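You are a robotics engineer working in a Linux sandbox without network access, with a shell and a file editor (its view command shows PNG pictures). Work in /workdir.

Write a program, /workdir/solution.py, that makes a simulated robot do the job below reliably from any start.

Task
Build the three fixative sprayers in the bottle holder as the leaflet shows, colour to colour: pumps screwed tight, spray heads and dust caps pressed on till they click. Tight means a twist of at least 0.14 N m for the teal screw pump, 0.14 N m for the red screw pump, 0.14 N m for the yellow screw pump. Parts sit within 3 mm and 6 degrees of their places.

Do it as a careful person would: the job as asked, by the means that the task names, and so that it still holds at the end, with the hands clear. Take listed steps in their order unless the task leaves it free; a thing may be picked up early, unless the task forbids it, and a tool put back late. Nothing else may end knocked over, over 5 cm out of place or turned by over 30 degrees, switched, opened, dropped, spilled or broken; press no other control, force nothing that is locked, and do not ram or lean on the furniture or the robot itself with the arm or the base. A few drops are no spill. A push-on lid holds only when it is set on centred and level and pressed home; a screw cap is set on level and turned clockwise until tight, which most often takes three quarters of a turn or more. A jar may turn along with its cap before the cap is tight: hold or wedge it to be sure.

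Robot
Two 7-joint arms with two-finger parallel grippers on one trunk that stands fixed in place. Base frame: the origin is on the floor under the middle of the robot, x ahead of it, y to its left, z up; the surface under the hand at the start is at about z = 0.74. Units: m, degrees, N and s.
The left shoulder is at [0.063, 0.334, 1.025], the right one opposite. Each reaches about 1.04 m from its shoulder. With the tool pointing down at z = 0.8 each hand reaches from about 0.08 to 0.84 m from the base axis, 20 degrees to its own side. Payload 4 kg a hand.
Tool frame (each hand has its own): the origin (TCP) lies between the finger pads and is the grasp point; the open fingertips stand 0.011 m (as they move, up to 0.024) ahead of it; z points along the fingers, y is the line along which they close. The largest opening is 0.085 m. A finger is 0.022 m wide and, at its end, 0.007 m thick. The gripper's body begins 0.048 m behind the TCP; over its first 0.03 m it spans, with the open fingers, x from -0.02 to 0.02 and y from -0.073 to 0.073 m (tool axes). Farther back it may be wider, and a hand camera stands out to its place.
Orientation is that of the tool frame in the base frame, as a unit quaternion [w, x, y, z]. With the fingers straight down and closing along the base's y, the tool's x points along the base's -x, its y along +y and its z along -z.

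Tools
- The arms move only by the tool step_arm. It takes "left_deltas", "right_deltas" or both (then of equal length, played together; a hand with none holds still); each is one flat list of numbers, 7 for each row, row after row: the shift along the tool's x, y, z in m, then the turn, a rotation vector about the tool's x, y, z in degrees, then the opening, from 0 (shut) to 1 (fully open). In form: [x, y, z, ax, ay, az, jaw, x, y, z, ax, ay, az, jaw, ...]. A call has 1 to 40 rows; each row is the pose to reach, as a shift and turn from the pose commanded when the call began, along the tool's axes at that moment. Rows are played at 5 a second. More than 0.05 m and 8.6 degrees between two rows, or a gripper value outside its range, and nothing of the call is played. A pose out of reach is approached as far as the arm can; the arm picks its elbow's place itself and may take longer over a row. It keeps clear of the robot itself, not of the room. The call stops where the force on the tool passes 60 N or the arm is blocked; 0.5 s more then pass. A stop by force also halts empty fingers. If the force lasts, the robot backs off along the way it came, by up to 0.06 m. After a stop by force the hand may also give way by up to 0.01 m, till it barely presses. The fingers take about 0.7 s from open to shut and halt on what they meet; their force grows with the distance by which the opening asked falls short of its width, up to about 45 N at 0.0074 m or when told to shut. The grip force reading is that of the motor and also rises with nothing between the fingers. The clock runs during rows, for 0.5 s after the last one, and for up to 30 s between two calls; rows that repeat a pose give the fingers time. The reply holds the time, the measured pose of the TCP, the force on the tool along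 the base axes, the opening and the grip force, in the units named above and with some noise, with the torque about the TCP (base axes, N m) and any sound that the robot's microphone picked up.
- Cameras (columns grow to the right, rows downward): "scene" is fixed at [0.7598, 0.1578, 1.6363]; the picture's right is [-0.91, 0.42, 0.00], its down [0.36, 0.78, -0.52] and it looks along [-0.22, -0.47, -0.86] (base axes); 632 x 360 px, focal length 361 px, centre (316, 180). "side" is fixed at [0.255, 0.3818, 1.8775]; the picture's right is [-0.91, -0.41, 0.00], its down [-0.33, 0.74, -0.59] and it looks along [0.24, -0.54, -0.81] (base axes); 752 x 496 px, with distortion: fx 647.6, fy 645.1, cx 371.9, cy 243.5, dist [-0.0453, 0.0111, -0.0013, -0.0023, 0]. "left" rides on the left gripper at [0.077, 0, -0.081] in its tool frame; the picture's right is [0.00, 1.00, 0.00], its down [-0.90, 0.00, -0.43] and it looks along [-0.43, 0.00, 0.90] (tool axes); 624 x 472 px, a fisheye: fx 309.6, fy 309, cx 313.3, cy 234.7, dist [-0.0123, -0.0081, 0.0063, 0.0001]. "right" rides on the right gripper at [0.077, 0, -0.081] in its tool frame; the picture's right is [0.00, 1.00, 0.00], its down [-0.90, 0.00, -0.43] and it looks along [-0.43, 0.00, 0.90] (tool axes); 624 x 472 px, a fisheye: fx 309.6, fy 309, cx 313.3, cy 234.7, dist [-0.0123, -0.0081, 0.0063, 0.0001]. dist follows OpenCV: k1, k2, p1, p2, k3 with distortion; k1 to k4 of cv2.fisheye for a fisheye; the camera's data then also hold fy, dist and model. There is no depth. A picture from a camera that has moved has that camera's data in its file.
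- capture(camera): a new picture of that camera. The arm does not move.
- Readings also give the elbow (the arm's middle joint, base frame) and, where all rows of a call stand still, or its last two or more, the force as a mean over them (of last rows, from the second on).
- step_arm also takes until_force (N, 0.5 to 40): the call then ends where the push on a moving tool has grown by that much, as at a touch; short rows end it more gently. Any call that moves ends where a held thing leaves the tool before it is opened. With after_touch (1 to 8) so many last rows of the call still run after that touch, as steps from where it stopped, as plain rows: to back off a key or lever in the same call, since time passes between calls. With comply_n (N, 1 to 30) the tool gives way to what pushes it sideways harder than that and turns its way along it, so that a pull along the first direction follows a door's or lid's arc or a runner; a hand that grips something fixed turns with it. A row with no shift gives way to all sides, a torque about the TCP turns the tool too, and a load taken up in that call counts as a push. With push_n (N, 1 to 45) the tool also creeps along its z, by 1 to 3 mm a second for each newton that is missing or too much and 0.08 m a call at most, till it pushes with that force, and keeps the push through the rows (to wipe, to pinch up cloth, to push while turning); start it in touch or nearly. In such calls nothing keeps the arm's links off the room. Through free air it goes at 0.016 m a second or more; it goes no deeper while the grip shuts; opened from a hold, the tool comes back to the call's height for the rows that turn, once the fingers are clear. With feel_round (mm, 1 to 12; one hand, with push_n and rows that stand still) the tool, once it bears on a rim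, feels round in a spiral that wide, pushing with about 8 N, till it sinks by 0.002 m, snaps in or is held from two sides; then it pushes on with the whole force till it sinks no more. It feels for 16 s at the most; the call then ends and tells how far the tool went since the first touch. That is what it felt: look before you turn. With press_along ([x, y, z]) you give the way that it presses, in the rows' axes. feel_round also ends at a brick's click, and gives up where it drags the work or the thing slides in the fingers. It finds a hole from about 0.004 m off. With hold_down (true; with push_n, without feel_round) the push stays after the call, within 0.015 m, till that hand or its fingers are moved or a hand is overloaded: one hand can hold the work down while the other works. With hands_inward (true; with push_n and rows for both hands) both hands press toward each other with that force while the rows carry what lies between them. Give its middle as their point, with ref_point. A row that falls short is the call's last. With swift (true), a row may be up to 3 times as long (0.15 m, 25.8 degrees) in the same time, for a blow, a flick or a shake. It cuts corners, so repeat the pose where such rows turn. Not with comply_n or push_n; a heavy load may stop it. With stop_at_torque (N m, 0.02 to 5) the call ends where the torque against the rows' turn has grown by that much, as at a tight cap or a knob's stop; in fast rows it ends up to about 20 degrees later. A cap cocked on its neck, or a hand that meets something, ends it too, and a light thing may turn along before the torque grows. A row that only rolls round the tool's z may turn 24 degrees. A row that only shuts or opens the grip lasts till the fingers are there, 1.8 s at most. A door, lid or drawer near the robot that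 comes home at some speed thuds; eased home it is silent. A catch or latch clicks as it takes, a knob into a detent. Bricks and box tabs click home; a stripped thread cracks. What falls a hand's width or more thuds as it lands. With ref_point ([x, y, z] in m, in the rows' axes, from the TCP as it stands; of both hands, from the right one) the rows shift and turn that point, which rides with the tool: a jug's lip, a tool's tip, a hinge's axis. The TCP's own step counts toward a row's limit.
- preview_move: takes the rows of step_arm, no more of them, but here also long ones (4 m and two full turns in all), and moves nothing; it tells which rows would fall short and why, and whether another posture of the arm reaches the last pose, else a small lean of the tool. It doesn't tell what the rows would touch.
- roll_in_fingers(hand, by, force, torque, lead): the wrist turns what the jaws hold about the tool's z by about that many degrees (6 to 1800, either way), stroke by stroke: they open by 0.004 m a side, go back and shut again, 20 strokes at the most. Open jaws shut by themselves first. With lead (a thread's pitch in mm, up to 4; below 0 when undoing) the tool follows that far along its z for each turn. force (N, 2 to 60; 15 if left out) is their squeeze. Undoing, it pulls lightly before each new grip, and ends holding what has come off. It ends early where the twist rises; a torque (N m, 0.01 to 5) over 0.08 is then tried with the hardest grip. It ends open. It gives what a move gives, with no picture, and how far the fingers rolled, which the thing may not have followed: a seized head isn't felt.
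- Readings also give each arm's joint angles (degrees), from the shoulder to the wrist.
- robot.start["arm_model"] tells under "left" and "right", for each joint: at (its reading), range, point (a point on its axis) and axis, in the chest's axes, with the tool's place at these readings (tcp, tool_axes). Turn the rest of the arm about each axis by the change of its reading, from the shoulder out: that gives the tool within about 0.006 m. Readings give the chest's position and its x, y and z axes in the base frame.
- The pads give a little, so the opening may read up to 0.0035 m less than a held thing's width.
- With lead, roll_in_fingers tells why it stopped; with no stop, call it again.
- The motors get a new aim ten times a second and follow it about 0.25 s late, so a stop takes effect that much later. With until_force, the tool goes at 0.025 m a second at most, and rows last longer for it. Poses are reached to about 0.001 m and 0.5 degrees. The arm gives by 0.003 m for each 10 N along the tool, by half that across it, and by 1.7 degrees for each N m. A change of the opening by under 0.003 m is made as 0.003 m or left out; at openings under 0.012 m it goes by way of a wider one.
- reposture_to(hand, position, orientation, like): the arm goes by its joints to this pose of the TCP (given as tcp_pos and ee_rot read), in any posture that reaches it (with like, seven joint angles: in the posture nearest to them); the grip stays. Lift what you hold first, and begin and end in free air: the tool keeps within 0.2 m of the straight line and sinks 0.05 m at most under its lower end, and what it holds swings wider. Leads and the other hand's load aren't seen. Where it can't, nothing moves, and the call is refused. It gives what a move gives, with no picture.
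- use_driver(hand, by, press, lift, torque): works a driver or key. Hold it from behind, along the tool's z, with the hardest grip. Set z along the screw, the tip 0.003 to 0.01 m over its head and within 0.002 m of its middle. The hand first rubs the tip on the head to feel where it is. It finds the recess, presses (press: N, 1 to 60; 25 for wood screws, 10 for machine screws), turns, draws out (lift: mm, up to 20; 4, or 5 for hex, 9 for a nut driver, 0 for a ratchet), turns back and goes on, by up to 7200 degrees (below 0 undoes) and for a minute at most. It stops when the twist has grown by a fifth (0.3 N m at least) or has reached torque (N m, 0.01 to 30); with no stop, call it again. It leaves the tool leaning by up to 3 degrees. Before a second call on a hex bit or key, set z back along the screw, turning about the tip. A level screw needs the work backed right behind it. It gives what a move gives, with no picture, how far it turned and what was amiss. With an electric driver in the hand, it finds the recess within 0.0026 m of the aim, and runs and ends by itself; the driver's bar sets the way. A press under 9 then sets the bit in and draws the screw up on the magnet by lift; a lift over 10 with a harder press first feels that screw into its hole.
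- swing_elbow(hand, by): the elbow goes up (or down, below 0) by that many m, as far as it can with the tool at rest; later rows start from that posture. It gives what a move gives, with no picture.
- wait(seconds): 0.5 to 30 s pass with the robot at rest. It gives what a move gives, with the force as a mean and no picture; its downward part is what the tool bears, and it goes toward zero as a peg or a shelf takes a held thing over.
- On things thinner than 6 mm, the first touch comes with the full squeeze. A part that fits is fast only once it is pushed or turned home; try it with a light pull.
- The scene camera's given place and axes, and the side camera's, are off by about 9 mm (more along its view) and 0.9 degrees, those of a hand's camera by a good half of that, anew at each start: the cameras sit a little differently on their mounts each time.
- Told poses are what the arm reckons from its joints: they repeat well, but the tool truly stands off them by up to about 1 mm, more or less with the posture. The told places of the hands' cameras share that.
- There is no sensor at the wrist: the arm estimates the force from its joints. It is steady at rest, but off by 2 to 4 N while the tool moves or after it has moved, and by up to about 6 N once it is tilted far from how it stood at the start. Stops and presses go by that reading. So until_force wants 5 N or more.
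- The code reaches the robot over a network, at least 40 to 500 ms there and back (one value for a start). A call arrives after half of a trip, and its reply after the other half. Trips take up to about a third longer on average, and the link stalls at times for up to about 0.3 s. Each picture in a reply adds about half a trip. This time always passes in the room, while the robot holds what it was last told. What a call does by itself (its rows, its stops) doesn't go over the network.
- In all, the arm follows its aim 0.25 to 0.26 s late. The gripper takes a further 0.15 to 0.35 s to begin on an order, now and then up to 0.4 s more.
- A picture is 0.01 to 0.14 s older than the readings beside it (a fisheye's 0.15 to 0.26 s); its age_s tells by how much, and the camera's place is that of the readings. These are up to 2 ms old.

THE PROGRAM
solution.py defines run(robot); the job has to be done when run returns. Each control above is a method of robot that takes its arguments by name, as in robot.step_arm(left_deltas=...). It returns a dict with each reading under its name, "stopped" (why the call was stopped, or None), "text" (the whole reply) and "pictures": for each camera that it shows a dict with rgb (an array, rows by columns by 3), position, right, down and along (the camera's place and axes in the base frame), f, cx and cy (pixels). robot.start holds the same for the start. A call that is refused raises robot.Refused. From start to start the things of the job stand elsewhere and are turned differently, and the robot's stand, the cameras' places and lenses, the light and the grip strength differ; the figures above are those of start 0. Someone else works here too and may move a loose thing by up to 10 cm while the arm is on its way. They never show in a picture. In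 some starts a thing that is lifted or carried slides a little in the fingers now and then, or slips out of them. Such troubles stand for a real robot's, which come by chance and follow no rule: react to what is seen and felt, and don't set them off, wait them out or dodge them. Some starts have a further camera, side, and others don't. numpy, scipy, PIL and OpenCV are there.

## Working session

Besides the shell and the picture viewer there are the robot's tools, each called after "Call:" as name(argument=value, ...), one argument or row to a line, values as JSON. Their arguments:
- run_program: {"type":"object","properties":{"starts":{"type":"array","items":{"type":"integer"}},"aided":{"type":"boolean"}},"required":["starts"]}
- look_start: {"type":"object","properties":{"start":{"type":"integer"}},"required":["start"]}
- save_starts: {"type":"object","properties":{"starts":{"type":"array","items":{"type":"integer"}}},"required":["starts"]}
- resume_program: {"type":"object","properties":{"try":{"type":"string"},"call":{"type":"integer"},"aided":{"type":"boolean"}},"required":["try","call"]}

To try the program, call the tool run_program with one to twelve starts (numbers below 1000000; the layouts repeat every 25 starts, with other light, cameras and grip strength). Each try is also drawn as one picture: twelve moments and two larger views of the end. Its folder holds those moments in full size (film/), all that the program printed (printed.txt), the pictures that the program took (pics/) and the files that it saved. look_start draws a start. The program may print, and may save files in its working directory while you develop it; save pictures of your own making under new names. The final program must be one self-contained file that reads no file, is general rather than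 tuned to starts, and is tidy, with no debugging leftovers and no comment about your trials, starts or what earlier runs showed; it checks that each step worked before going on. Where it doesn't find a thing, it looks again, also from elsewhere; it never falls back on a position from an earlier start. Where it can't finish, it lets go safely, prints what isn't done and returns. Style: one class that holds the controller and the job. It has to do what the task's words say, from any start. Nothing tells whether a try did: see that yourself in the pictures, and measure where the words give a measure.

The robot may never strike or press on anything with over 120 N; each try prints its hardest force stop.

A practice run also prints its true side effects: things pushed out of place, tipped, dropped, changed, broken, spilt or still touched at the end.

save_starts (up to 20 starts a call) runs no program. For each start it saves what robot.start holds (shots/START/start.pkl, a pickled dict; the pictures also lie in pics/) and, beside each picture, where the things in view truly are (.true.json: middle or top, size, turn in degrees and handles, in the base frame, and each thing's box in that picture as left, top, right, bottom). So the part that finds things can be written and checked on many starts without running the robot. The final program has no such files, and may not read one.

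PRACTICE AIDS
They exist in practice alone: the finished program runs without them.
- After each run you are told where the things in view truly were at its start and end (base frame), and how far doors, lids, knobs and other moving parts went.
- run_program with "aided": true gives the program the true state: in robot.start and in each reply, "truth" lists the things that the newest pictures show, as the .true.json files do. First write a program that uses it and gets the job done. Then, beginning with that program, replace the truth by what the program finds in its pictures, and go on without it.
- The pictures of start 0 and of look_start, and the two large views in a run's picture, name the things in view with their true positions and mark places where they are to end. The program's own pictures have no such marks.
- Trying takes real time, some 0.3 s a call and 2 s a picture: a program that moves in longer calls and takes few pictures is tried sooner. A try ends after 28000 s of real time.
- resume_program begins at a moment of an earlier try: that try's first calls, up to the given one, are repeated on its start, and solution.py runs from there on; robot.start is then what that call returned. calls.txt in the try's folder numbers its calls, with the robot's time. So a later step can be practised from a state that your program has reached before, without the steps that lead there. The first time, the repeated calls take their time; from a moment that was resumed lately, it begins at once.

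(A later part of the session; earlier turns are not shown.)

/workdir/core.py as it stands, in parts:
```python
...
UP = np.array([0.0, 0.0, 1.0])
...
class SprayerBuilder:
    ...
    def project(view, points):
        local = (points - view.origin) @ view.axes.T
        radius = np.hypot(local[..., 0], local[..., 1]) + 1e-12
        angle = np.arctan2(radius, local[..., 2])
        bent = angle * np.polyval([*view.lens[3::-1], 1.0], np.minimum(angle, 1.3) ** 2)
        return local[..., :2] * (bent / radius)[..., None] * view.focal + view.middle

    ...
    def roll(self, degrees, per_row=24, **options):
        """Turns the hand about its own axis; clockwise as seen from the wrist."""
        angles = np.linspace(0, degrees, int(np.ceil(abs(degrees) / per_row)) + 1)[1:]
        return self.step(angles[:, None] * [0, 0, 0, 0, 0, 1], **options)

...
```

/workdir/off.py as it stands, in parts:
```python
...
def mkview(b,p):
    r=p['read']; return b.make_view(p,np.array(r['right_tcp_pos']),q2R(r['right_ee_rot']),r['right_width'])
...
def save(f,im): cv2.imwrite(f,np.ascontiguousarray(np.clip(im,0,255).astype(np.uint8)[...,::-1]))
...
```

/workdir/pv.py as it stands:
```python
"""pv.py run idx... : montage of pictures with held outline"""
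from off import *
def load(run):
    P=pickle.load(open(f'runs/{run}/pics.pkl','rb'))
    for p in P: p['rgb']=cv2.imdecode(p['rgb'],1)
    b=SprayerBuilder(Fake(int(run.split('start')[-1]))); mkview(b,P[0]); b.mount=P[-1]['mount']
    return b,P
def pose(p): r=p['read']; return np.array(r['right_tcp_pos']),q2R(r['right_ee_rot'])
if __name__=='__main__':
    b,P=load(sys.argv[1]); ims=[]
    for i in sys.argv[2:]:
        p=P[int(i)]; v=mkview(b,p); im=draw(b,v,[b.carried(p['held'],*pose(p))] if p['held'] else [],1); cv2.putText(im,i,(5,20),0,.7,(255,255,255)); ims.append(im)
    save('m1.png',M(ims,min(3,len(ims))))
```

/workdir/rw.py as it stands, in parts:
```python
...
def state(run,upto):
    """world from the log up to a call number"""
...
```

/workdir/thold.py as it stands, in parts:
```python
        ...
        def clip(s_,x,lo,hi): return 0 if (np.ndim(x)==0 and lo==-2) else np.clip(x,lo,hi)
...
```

View /workdir/m2.png

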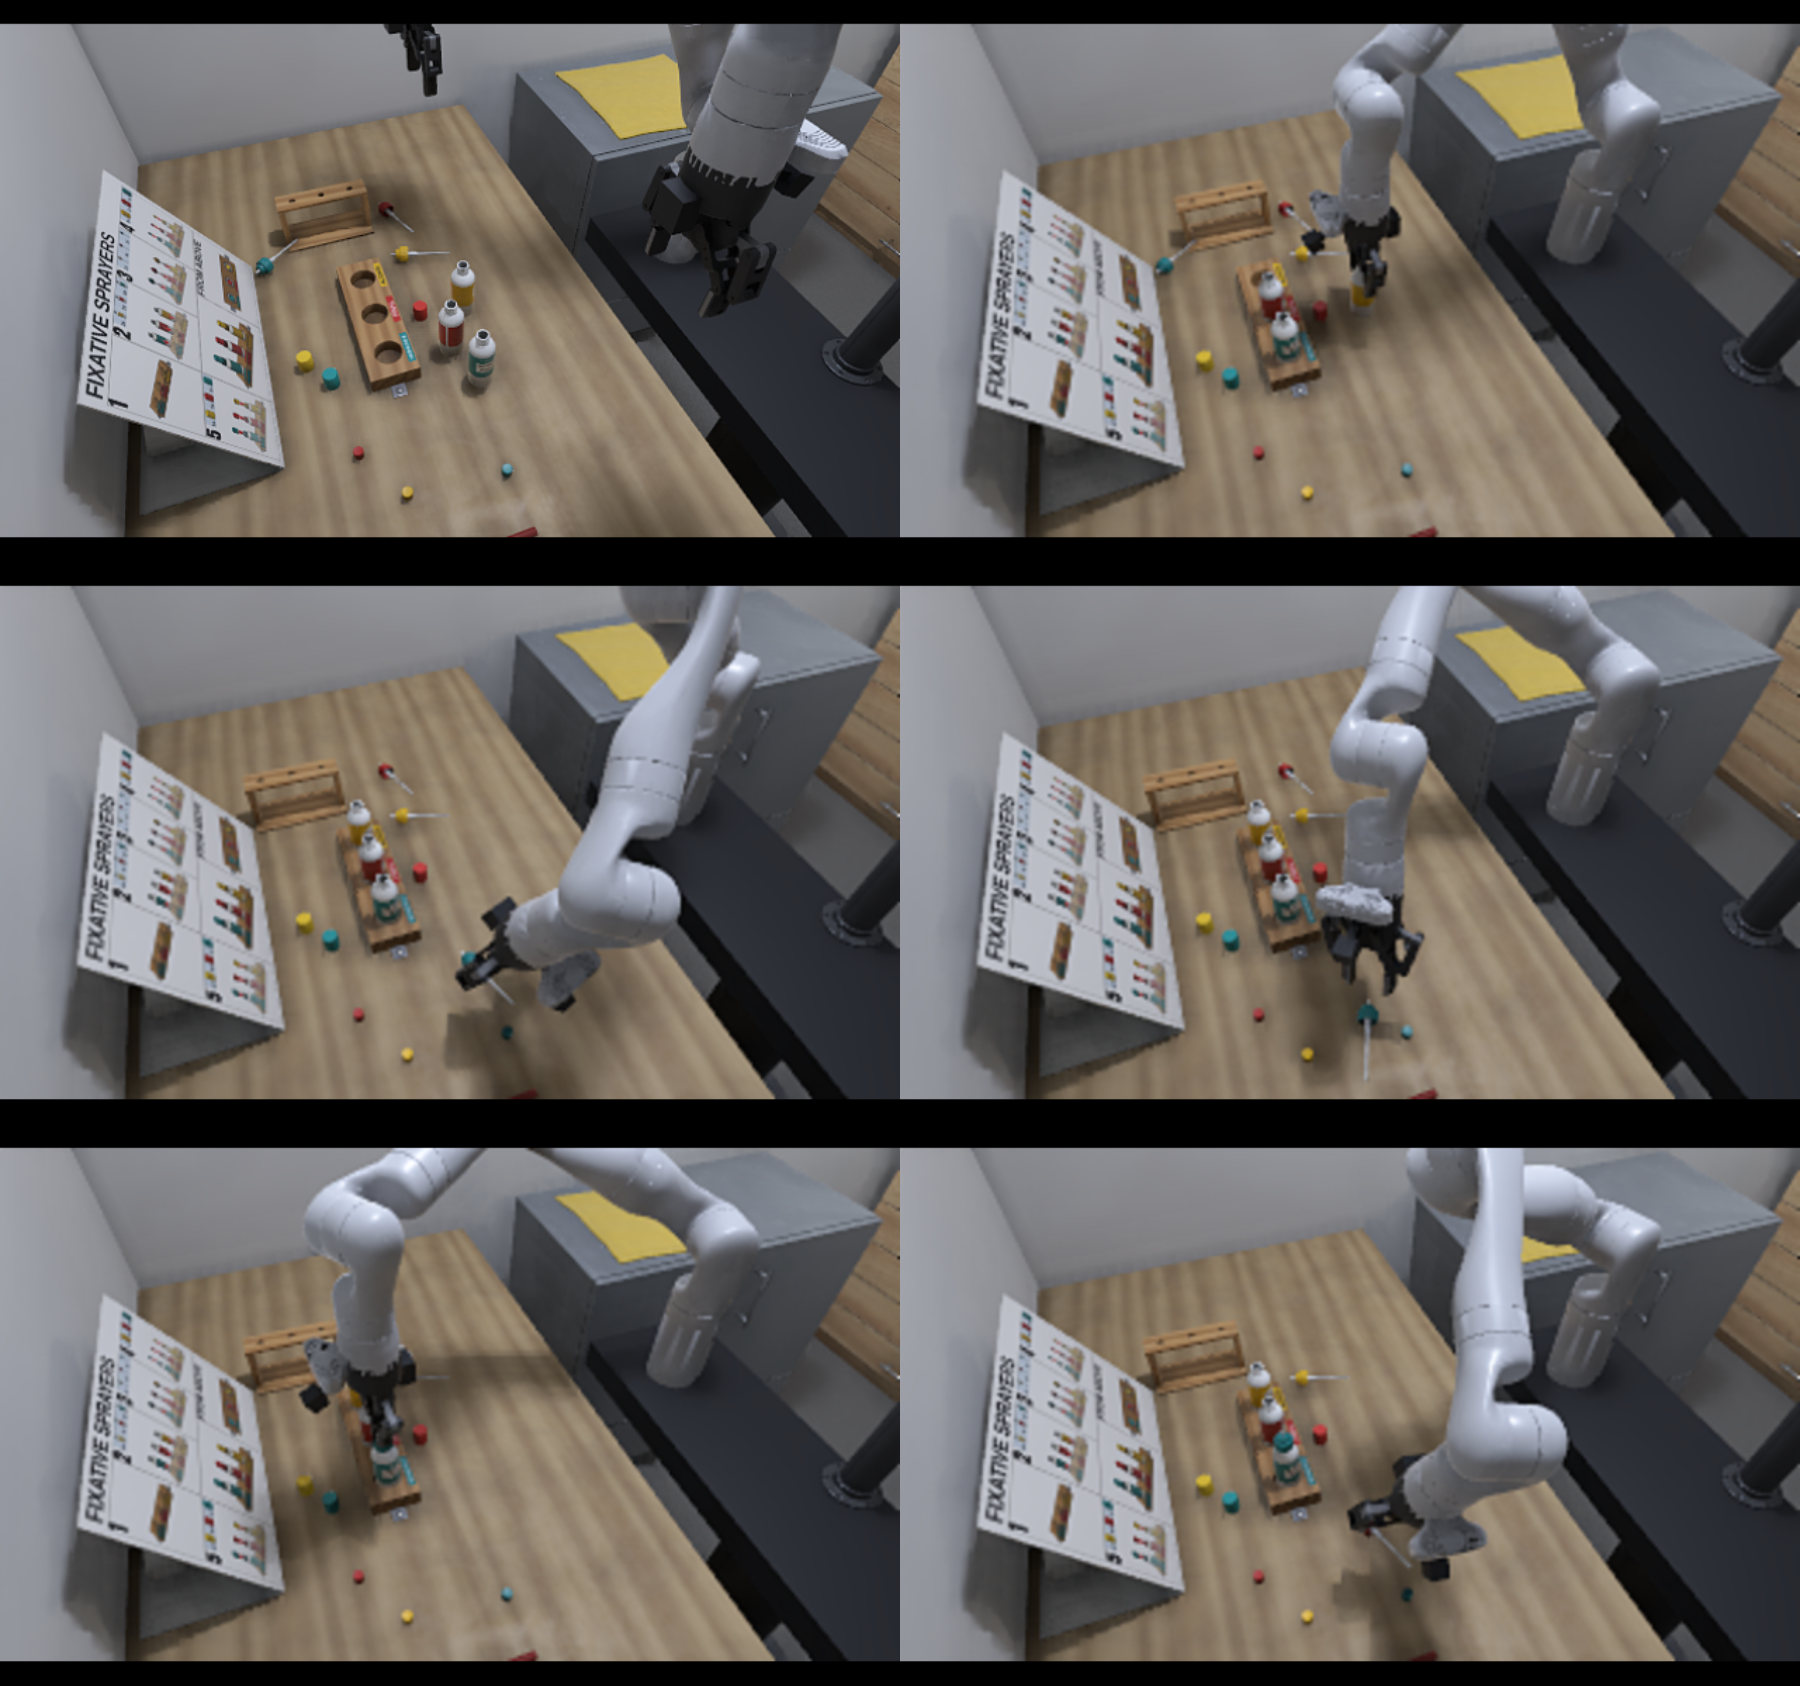

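```bash
cd /workdir && sed -n 72,88p runs/027_start113/calls.txt | cut -c1-300; cat dev.py | head -120; cat rw.py
```

```text
72 152.1 s capture
73 158.1 s step_arm
74 158.1 s capture
75 161.2 s step_arm
76 162.4 s step_arm
77 164.2 s step_arm
78 165.5 s step_arm
79 167.7 s step_arm
80 173.2 s step_arm
81 176.2 s step_arm
82 178.0 s step_arm
83 179.7 s step_arm
84 186.1 s step_arm
85 187.7 s step_arm
86 187.7 s capture
87 193.4 s step_arm
88 197.2 s step_arm


# ======================= development harness
import pickle as _pk, time as _time, traceback as _tb
np.set_printoptions(precision=4,suppress=True,linewidth=250)
_NAME={'bottle':'small %s bottle','pump':'%s screw pump','head':'%s spray head','cap':'%s dust cap'}
_F=open('dev.txt','w',buffering=1); _TH={}; _PICS=[]; _DEPTH=[0]; _N=[0]; _B=[None]
def _p(*a): print('  '*_DEPTH[0]+' '.join(str(x) for x in a),file=_F)
class _Proxy:
    def __init__(s,r): s._r=r; s.start=r.start; s.Refused=r.Refused
    def __getattr__(s,n):
        f=getattr(s._r,n)
        def g(**k):
            r=f(**k); _N[0]+=1
            for t in r.get('truth') or []: _TH[t['name']]=t
            if n=='capture':
                b=_B[0]; p=dict(r['pictures'][k['camera']]); p['rgb']=cv2.imencode('.png',p['rgb'])[1]
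                p.update(read={a:v for a,v in b.state.items() if a!='pictures'},truth=r.get('truth'),call=_N[0],held=copy(b.held),mount=b.mount.copy()); _PICS.append(p)
                _p(f'#{_N[0]} PIC {len(_PICS)-1}')
            else:
                h='left' if 'left_deltas' in k else 'right'
                ex=[l for l in r['text'].split('\n') if not l.startswith(('clock','left_','right_','chest','left joints','right joints'))]
                o={a:v for a,v in k.items() if not a.endswith('deltas') and a not in('position','orientation','like','hand')}
                _p(f'#{_N[0]}',n[:4],len(k.get(h+'_deltas',[]))//7,o or '',r['clock'],r[h+'_tcp_pos'],'F',r[h+'_wrist_force'],'Tz',r[h+'_torque'][2],'w',r[h+'_width'],'q',[round(a) for a in r[h+'_joint angles']],(r['stopped'] or '')[:75],[e[:110] for e in ex if not e.startswith('stopped')] or '')
            return r
        return g
def _tc(p): return p.centre+p.axes[:,2]*{'bottle':0.0005,'pump':-0.03075}.get(p.kind,0)
def _err(p):
    t=_TH.get(_NAME[p.kind]%COLOURS[p.colour])
    s=f'{p.kind}{p.colour} {p.centre} ax {p.axes[:,2].round(2)} m {p.match:.2f}'
    return s+(f" | err {((_tc(p)-t['centre'])*1000).round(1)} tilt {angle_between(p.axes[:,2],UP):.0f}/{t['tilt']}" if t else '')
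def _short(x):
    if isinstance(x,SimpleNamespace):
        if hasattr(x,'profile'): return _err(x)
        if hasattr(x,'gap'): return f"pose {x.place} z {x.turn[:,2].round(2)} x {x.turn[:,0].round(2)} w {x.width:.3f} open {x.opening:.3f} gap {x.gap:.3f} {getattr(x,'direct','')}"
        return '.'
    if isinstance(x,np.ndarray): return x.round(4) if x.ndim==1 else '.'
    if isinstance(x,list): return f'[{len(x)}]'
    return x
def _wrap(n,after=None):
    f=getattr(SprayerBuilder,n)
    def g(self,*a,**k):
        _p('>'+n,*[_short(x) for x in a if n not in('take',)]); _DEPTH[0]+=1
        try: r=f(self,*a,**k)
        finally: _DEPTH[0]-=1
        _p('<'+n,_short(r),after(self,a,r) if after else ''); return r
    setattr(SprayerBuilder,n,g)
def _stack(b,a,r):
    c=COLOURS[r.colour]; return f'socket off {((r.centre-b.seat("bottle",r.colour).centre)*1000).round(1)} '+' '.join(f"{k[0]}{(np.array(_TH[_NAME[k]%c]['centre'])*1000).round().astype(int)}t{_TH[_NAME[k]%c]['tilt']}" for k in PROFILES if _NAME[k]%c in _TH and list(PROFILES).index(k)<=list(PROFILES).index(r.kind))
for _n in 'go_by_joints grip_step fit_part search plan take confirm put_down insert screw press_from_above bear_down stroke lower_in press_on inspect make_room let_go examine'.split():
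    if hasattr(SprayerBuilder,_n): _wrap(_n)
_wrap('explore',lambda b,a,r:f'mount {b.mount} holder {b.holder.centre} {b.holder.slots}\n'+'\n'.join(_err(p) for p in b.parts.values()))
_wrap('find_parts',lambda b,a,r:[_err(b.parts[k]) for k in a[1] if k in b.parts] if len(a[1])<12 else '')
_wrap('measure_hold',lambda b,a,r:f'{b.held.centre} {b.held.axes[:,2].round(3)} '+_err(b.carried(b.held,*b.pose())) if b.held else '')
_wrap('hollowness')
_mh0=SprayerBuilder.measure_hold
def _mh1(self,view):
    h=self.held; _p('EXPECT',h.centre,h.axes[:,2].round(3),_err(self.carried(h,*self.pose()))); return _mh0(self,view)
SprayerBuilder.measure_hold=_mh1
_ss0=SprayerBuilder.see_top
def _ss2(self,v,k,c):
    r=_ss0(self,v,k,c); _p(f'top {k}{c} m {r.match:.2f} rise {(r.centre[2]-self.seat(k,c).centre[2])*1000:.1f}',_stack(self,None,r)); return r
SprayerBuilder.see_top=_ss2
def run(robot):
    t0=_time.time(); b=_B[0]=SprayerBuilder(_Proxy(robot))
    try: b.run()
    except Exception: _p(_tb.format_exc()); print(_tb.format_exc()[-600:])
    _pk.dump(_PICS,open('pics.pkl','wb'))
    print('calls',_N[0],'pics',len(_PICS),'clock',b.state['clock'],'real',round(_time.time()-t0),'done',len(b.done))
from rp import *
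def state(run,upto):
    """world from the log up to a call number"""
    f=f'ws_{run}.pkl'
    if os.path.exists(f): b,T=pickle.load(open(f,'rb'))
    else: b,P,T=world(run); b.robot=None; pickle.dump((b,T),open(f,'wb'))
    for l in T.split('\n'):
        m=re.match(r'\s*#(\d+)',l)
        if m and int(m.group(1))>upto: break
        m=re.match(r'\s*>fit_part (\w+) (\d)',l)
        if m: key=(m.group(1),int(m.group(2)))
        m=re.match(r"\s*>plan ([a-z]+)(\d) \[([^\]]*)\] ax \[([^\]]*)\]",l)
        if m: b.parts[m.group(1),int(m.group(2))]=b.part(m.group(1),int(m.group(2)),np.array(m.group(3).split(),float),np.array(m.group(4).split(),float))
        if '<insert True' in l: b.parts.pop(key,None); b.sprayers[key[1]]=b.sprayer(*key)
    return b
```

```bash
cd /workdir && cp solution.py solution_dev_bak.py && cat > solution.py <<'E'
def run(robot):
    r = robot.capture(camera='scene')
    for t in r.get('truth') or []:
        if 'stand' in t['name'] or 'pump' in t['name']:
            print(t['name'], t.get('centre'), t.get('turn'), t.get('tilt'))
    print(robot.start['text'][:900])
E
```

```text
(no output)
```

Call:
resume_program(
  try="027_start113",
  call=79,
  aided=true,
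)

```text
start 113: the program ran to its end; ended at 168 s after 1 calls; force stops 0; side effects: spray teal pump is still touched; picture: runs/028_start113/film.png
truly, at the start (base frame, m): small teal bottle middle [0.521, -0.179, 0.796], turned -158.0 degrees; small red bottle middle [0.545, -0.249, 0.796], turned -39.0 degrees; small yellow bottle middle [0.498, -0.321, 0.796], turned -77.0 degrees; teal screw pump middle [0.788, -0.556, 0.753], turned -58.0 degrees; teal spray head middle [0.545, -0.019, 0.748], turned -126.0 degrees; teal dust cap middle [0.746, -0.247, 0.754], turned -178.0 degrees; red screw pump middle [0.544, -0.587, 0.753], turned -166.0 degrees; red spray head middle [0.734, -0.114, 0.748], turned 42.0 degrees; red dust cap middle [0.572, -0.332, 0.754], turned -159.0 degrees; yellow screw pump middle [0.529, -0.468, 0.753], turned -113.0 degrees; yellow spray head middle [0.685, -0.035, 0.748], turned 53.0 degrees; yellow dust cap middle [0.778, -0.294, 0.754], turned -27.0 degrees; pump stand middle [0.68, -0.608, 0.786], turned 0.0 degrees
truly, at the end (base frame, m): small teal bottle middle [0.65, -0.255, 0.804], turned -143.0 degrees; small red bottle middle [0.65, -0.34, 0.804], turned -77.0 degrees; small yellow bottle middle [0.65, -0.425, 0.804], turned -108.0 degrees; teal screw pump middle [0.763, -0.55, 0.835], turned -56.0 degrees; teal spray head middle [0.545, -0.019, 0.748], turned -126.0 degrees; teal dust cap middle [0.746, -0.247, 0.754], turned -178.0 degrees; red screw pump middle [0.544, -0.587, 0.753], turned -166.0 degrees; red spray head middle [0.734, -0.114, 0.748], turned 42.0 degrees; red dust cap middle [0.572, -0.332, 0.754], turned -159.0 degrees; yellow screw pump middle [0.529,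 -0.468, 0.753], turned -113.0 degrees; yellow spray head middle [0.685, -0.035, 0.748], turned 53.0 degrees; yellow dust cap middle [0.778, -0.294, 0.754], turned -27.0 degrees; pump stand middle [0.679, -0.606, 0.792], turned 1.0 degrees; sprayer leaflet middle [0.933, -0.34, 0.873], turned -90.0 degrees; easel base middle [0.66, 0.45, 0.755], turned -90.0 degrees; ledge rail middle [0.684, 0.245, 0.766], turned 0.0 degrees
teal screw pump [0.763, -0.55, 0.835] None 88
red screw pump [0.544, -0.587, 0.753] None 88
yellow screw pump [0.529, -0.468, 0.753] None 88
pump stand [0.679, -0.606, 0.792] None 4
clock: 167.7
left_tcp_pos: [0.3999, 0.3601, 1.0701]
left_ee_rot: [0.0, -0.442, 0.897, 0.003]
left_wrist_force: [0.7, -0.3, -2.0]
left_torque: [0.14, 0.16, -0.04]
left_width: 0.0851
left_grip_force: 0.1
left_joint angles: [12.7, 4.4, 19.5, 97.7, -1.2, 78.3, 134.4]
left_elbow: [0.0949, 0.328, 1.4439]
right_tcp_pos: [0.7807, -0.5283, 0.8554]
right_ee_rot: [0.076, 0.926, 0.341, 0.139]
right_wrist_force: [1.5, -0.6, -2.7]
right_torque: [0.26, -0.02, -0.12]
right_width: 0.0292
right_grip_force: 29.8
right_joint angles: [-21.2, 58.1, -12.6, 51.3, 10.3, 53.2, 51.8]
right_elbow: [0.391, -0.4639, 1.2481]
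right joints allow a turn about the tool's z of: [250.0, -140.0]
chest position: [-0.0001, 0.0001, 1.0248]
chest axes: [[1.0, 0.0, 0.0], [0.0, 1.0, 0.0], [0.0, 0.0, 1.0]]
```

```bash
cd /workdir && cp solution_dev_bak.py solution.py && cat rp.py off.py | head -80; cat tmc.py; cat ed.py
```

```text
"""replay searches offline: rp.py RUN [picno of first search picture ...]"""
from pv import *
import re
def world(run):
    b,P=load(run); b.mount=np.zeros(6); T=open(f'runs/{run}/dev.txt').read()
    n=len(re.findall('PIC',T[:T.index('<explore')])); V=[mkview(b,p) for p in P[:n]]
    b.holder=b.find_holder(V[:9]); b.calibrate(V); b.wall=b.find_wall(V); b.stand,b.leaflet=b.find_stand(V),b.find_leaflet(V); b.find_clutter(V); b.find_parts(V,ALL)
    places=np.array([t.centre[:2] for t in (b.holder,*b.parts.values())]); b.region=places.min(0)-.01,places.max(0)+.01
    return b,P,T
def searches(run):
    b,P,T=world(run); L=T.split('\n'); i=0; out=[]
    for c in range(3): b.parts.pop(('bottle',c)); b.sprayers[c]=b.sprayer('bottle',c)
    for i,l in enumerate(L):
        m=re.match(r">search \('(\w+)', (\d)\)",l)
        if m:
            key=(m.group(1),int(m.group(2))); j=i
            while not L[j].startswith('<search'): j+=1
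            k=i
            while '>find_parts' not in L[k]: k+=1
            pics=[int(x) for x in re.findall(r'PIC (\d+)','\n'.join(L[i:k]))]; allp=[int(x) for x in re.findall(r'PIC (\d+)','\n'.join(L[i:j]))]
            th=[t for p in P[pics[0]:allp[-1]+7] for t in p['truth'] or [] if t['name']==NAME[key[0]]%COLOURS[key[1]]]
            b.parts.pop(key,None)
            out.append(dict(key=key,pics=pics,allp=allp,th=th[0] if th else None,parts=dict(b.parts)))
            s=re.findall(r"(\w+?)(\d) \[([^\]]*)\] ax \[([^\]]*)\]",L[j-1])
            for kind,c,p,a in s: 
                q=b.part(kind,int(c),np.array(p.split(),float),np.array(a.split(),float))
                if not th or np.linalg.norm(q.centre-th[0]['centre'])<0.03: b.parts[kind,int(c)]=q
    b.robot=None
    pickle.dump((b,out),open(f'rs_{run}.pkl','wb'))
if __name__=='__main__':
    for r in sys.argv[1:]: searches(r)
"""offline harness"""
import pickle,glob,numpy as np,cv2,time,os,sys
np.set_printoptions(precision=3,suppress=True,linewidth=200)
src=''.join(open(f).read() for f in sorted(glob.glob('/workdir/src/[a-y]_*.py')))
if not os.path.exists('/workdir/core.py') or open('/workdir/core.py').read()!=src: open(f'/workdir/core{os.getpid()}','w').write(src); os.replace(f'/workdir/core{os.getpid()}','/workdir/core.py')
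from core import *
def q2R(q): return Rotation.from_quat([q[1],q[2],q[3],q[0]]).as_matrix()
class Fake:
    def __init__(s,n): s.start=pickle.load(open(f'/workdir/shots/{n%25}/start.pkl','rb'))
def mkview(b,p):
    r=p['read']; return b.make_view(p,np.array(r['right_tcp_pos']),q2R(r['right_ee_rot']),r['right_width'])
def setup(run):
    L=pickle.load(open(run+'/log.pkl','rb')); b=SprayerBuilder(Fake(int(run.split('start')[-1])))
    th={t['name']:t for p in L for t in (p['truth'] or [])}
    return b,L,th
def draw(b,view,things,scale=2,im=None):
    if im is None: im=cv2.resize(view.rgb.clip(0,255).astype(np.uint8),None,fx=scale,fy=scale,interpolation=cv2.INTER_CUBIC)
    for t in things:
        if t is None: continue
        P=b.outline(t,view.origin)[0]
        for u,v in (b.project(view,P)+.5)*scale-.5:
            if 0<u<im.shape[1] and 0<v<im.shape[0]: cv2.circle(im,(int(round(u)),int(round(v))),1 if scale>2 else 0,(255,0,255) if scale>2 else (0,0,255),-1)
    return im
def save(f,im): cv2.imwrite(f,np.ascontiguousarray(np.clip(im,0,255).astype(np.uint8)[...,::-1]))
def M(ims,cols):
    ims=list(ims)+[ims[0]*0]*(-len(ims)%cols)
    return np.vstack([np.hstack(ims[i:i+cols]) for i in range(0,len(ims),cols)])
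NAME={'bottle':'small %s bottle','pump':'%s screw pump','head':'%s spray head','cap':'%s dust cap'}
ALL=[(k,c) for k in PROFILES for c in range(3)]
def tcentre(p): return p.centre+p.axes[:,2]*{'bottle':0.0005,'pump':-0.03075}.get(p.kind,0)
def world(run):
    b,L,th=setup(run); V=[mkview(b,p) for p in L]
    b.holder=b.find_holder(V[:9]); b.calibrate(V); b.stand=b.find_stand(V); b.leaflet=b.find_leaflet(V); return b,V,th
RUNS=sorted(glob.glob('runs/018_*'),key=lambda r:int(r.split('start')[1]))
"""Monte Carlo: can parts that came to rest against things be taken?"""
from rw import *
rng=np.random.default_rng(int(sys.argv[1])); kinds=sys.argv[2].split(','); N=int(sys.argv[3]); res={}; t0=time.time(); bad=[]
for i in range(N):
    run=f'024_start{rng.integers(1,5)}'; b=state(run,0); kind=kinds[i%len(kinds)]; st=ORDER.index(kind); c=int(rng.integers(3))
    for k,cc in PARTS:
        if ORDER.index(k)<st or (k==kind and cc<c): b.parts.pop((k,cc)); b.sprayers[cc]=b.sprayer(k,cc)
    b.parts.pop((kind,c)); S=b.solids(); prof=PROFILES[kind]; R=max(p[2] for p in prof)
    while True:
        xy=rng.uniform(b.region[0],b.region[1]); u=rng.random(); d=about(2,rng.uniform(0,360))[:,0]
        mode='lying' if u<.6 or kind in('pump',) else 'up' if u<.8 or kind=='bottle' else 'inv'
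        ax={'lying':np.cross(d,UP),'up':UP,'inv':-UP}[mode]; z=R if mode=='lying' else -prof[0][0]
        if kind=='pump': ax=unit(ax+0.12*UP)
        p=b.part(kind,c,[*xy,b.table+z],ax)
        def gap(p): C,r=b.part_spheres(p); return (b.distance(C,S)-r).min()
        if gap(p)>0.002: break
    touch=False
    for _ in range(int(rng.uniform(20,120))):
        p.centre+=0.001*d
        if gap(p)<0.0005: touch=True; break
    if touch:
        if mode=='lying' and kind!='pump' and rng.random()<.6:
            C,r=b.part_spheres(p); q=C[(b.distance(C,S)-r).argmin()]; n=unit([(b.distance(q[None]+e*1e-4,S)-b.distance(q[None],S))[0] for e in np.eye(3)]*np.array([1,1,0])); 
            if np.linalg.norm(n)>.5: p.axes=frame_along(np.cross(n,UP)*rng.choice([-1,1]))
            for _ in range(80):
                if gap(p)<0.0005: p.centre+=0.001*n
        p.centre-=d*rng.exponential(0.004)
    b.parts[kind,c]=p; g=b.plan(p); loose=b.distance(b.part_spheres(p)[0],[s for o in b.parts.values() if o is not p for s in b.solids_of(o)]).min()<0.04
    r='direct' if g and g.direct else 'reloc' if g else 'none-loose' if loose else 'NONE'
    res.setdefault((kind,touch),[]).append(r)
    if r=='NONE': bad.append(f"{kind} {mode} {run[-1]} h{((p.centre-b.holder.centre)[:2]*1000).round()} s{(((p.centre-b.stand.centre)@b.stand.axes)[:2]*1000).round()} {p.centre[:2].round(2)} ax{p.axes[:2,2].round(1)}")
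from collections import Counter
for k in sorted(res): print(k,dict(Counter(res[k])))
print('\n'.join(bad)); print('s/plan',(time.time()-t0)/N)
def sub(f,a,b,n=1):
    f=f if '/' in f else __import__('glob').glob(f'/workdir/src/{f}_*.py')[0]
    s=open(f).read(); assert s.count(a)>=1,(f,a); open(f,'w').write(s.replace(a,b) if n==0 else s.replace(a,b,n))
def cut(f,a,b,new):
    """replace from marker a up to (not including) marker b"""
    f=f if '/' in f else __import__('glob').glob(f'/workdir/src/{f}_*.py')[0]
    s=open(f).read(); i=s.index(a); j=s.index(b,i+1) if b else len(s); open(f,'w').write(s[:i]+new+s[j:])
```

```bash
cd /workdir && cat > t10.py <<'E'
from rw import *
run='027_start113'
b=state(run,0); _,P=load(run)
def box_edges(c,a,h):
    pts=[]
    for i in range(3):
        for s in (-1,1):
            for t in (-1,1):
                for u in np.linspace(-1,1,40):
                    v=np.roll([u,s,t],i)*h; pts.append(c+a@v)
    return np.array(pts)
S=b.stand; print(S.centre,S.axes[:,0])
boxes=[((0,0,-0.004),(0.085,0.022,0.004)),((0.081,0,-0.046),(0.004,0.022,0.046)),((-0.081,0,-0.046),(0.004,0.022,0.046)),((0,0,-0.088),(0.085,0.04,0.004))]
ims=[]
for i in (21,6,0,22):
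    v=mkview(b,P[i]); c=b.project(v,S.centre-0.04*UP); k=5
    im=cv2.resize(v.rgb.clip(0,255).astype(np.uint8),None,fx=k,fy=k,interpolation=cv2.INTER_CUBIC)
    for m,h in boxes:
        for u,w in (b.project(v,box_edges(S.centre+S.axes@m,S.axes,np.array(h)))+.5)*k: cv2.circle(im,(int(u),int(w)),1,(0,0,255),-1)
    x0=int(np.clip(c[0]*k-450,0,im.shape[1]-900)); y0=int(np.clip(c[1]*k-350,0,im.shape[0]-700)); ims.append(im[y0:y0+700,x0:x0+900])
save('m1.png',M(ims,2))
E
python3 t10.py
```

```text
[ 0.679 -0.607  0.832] [ 1.    -0.001  0.   ]
```

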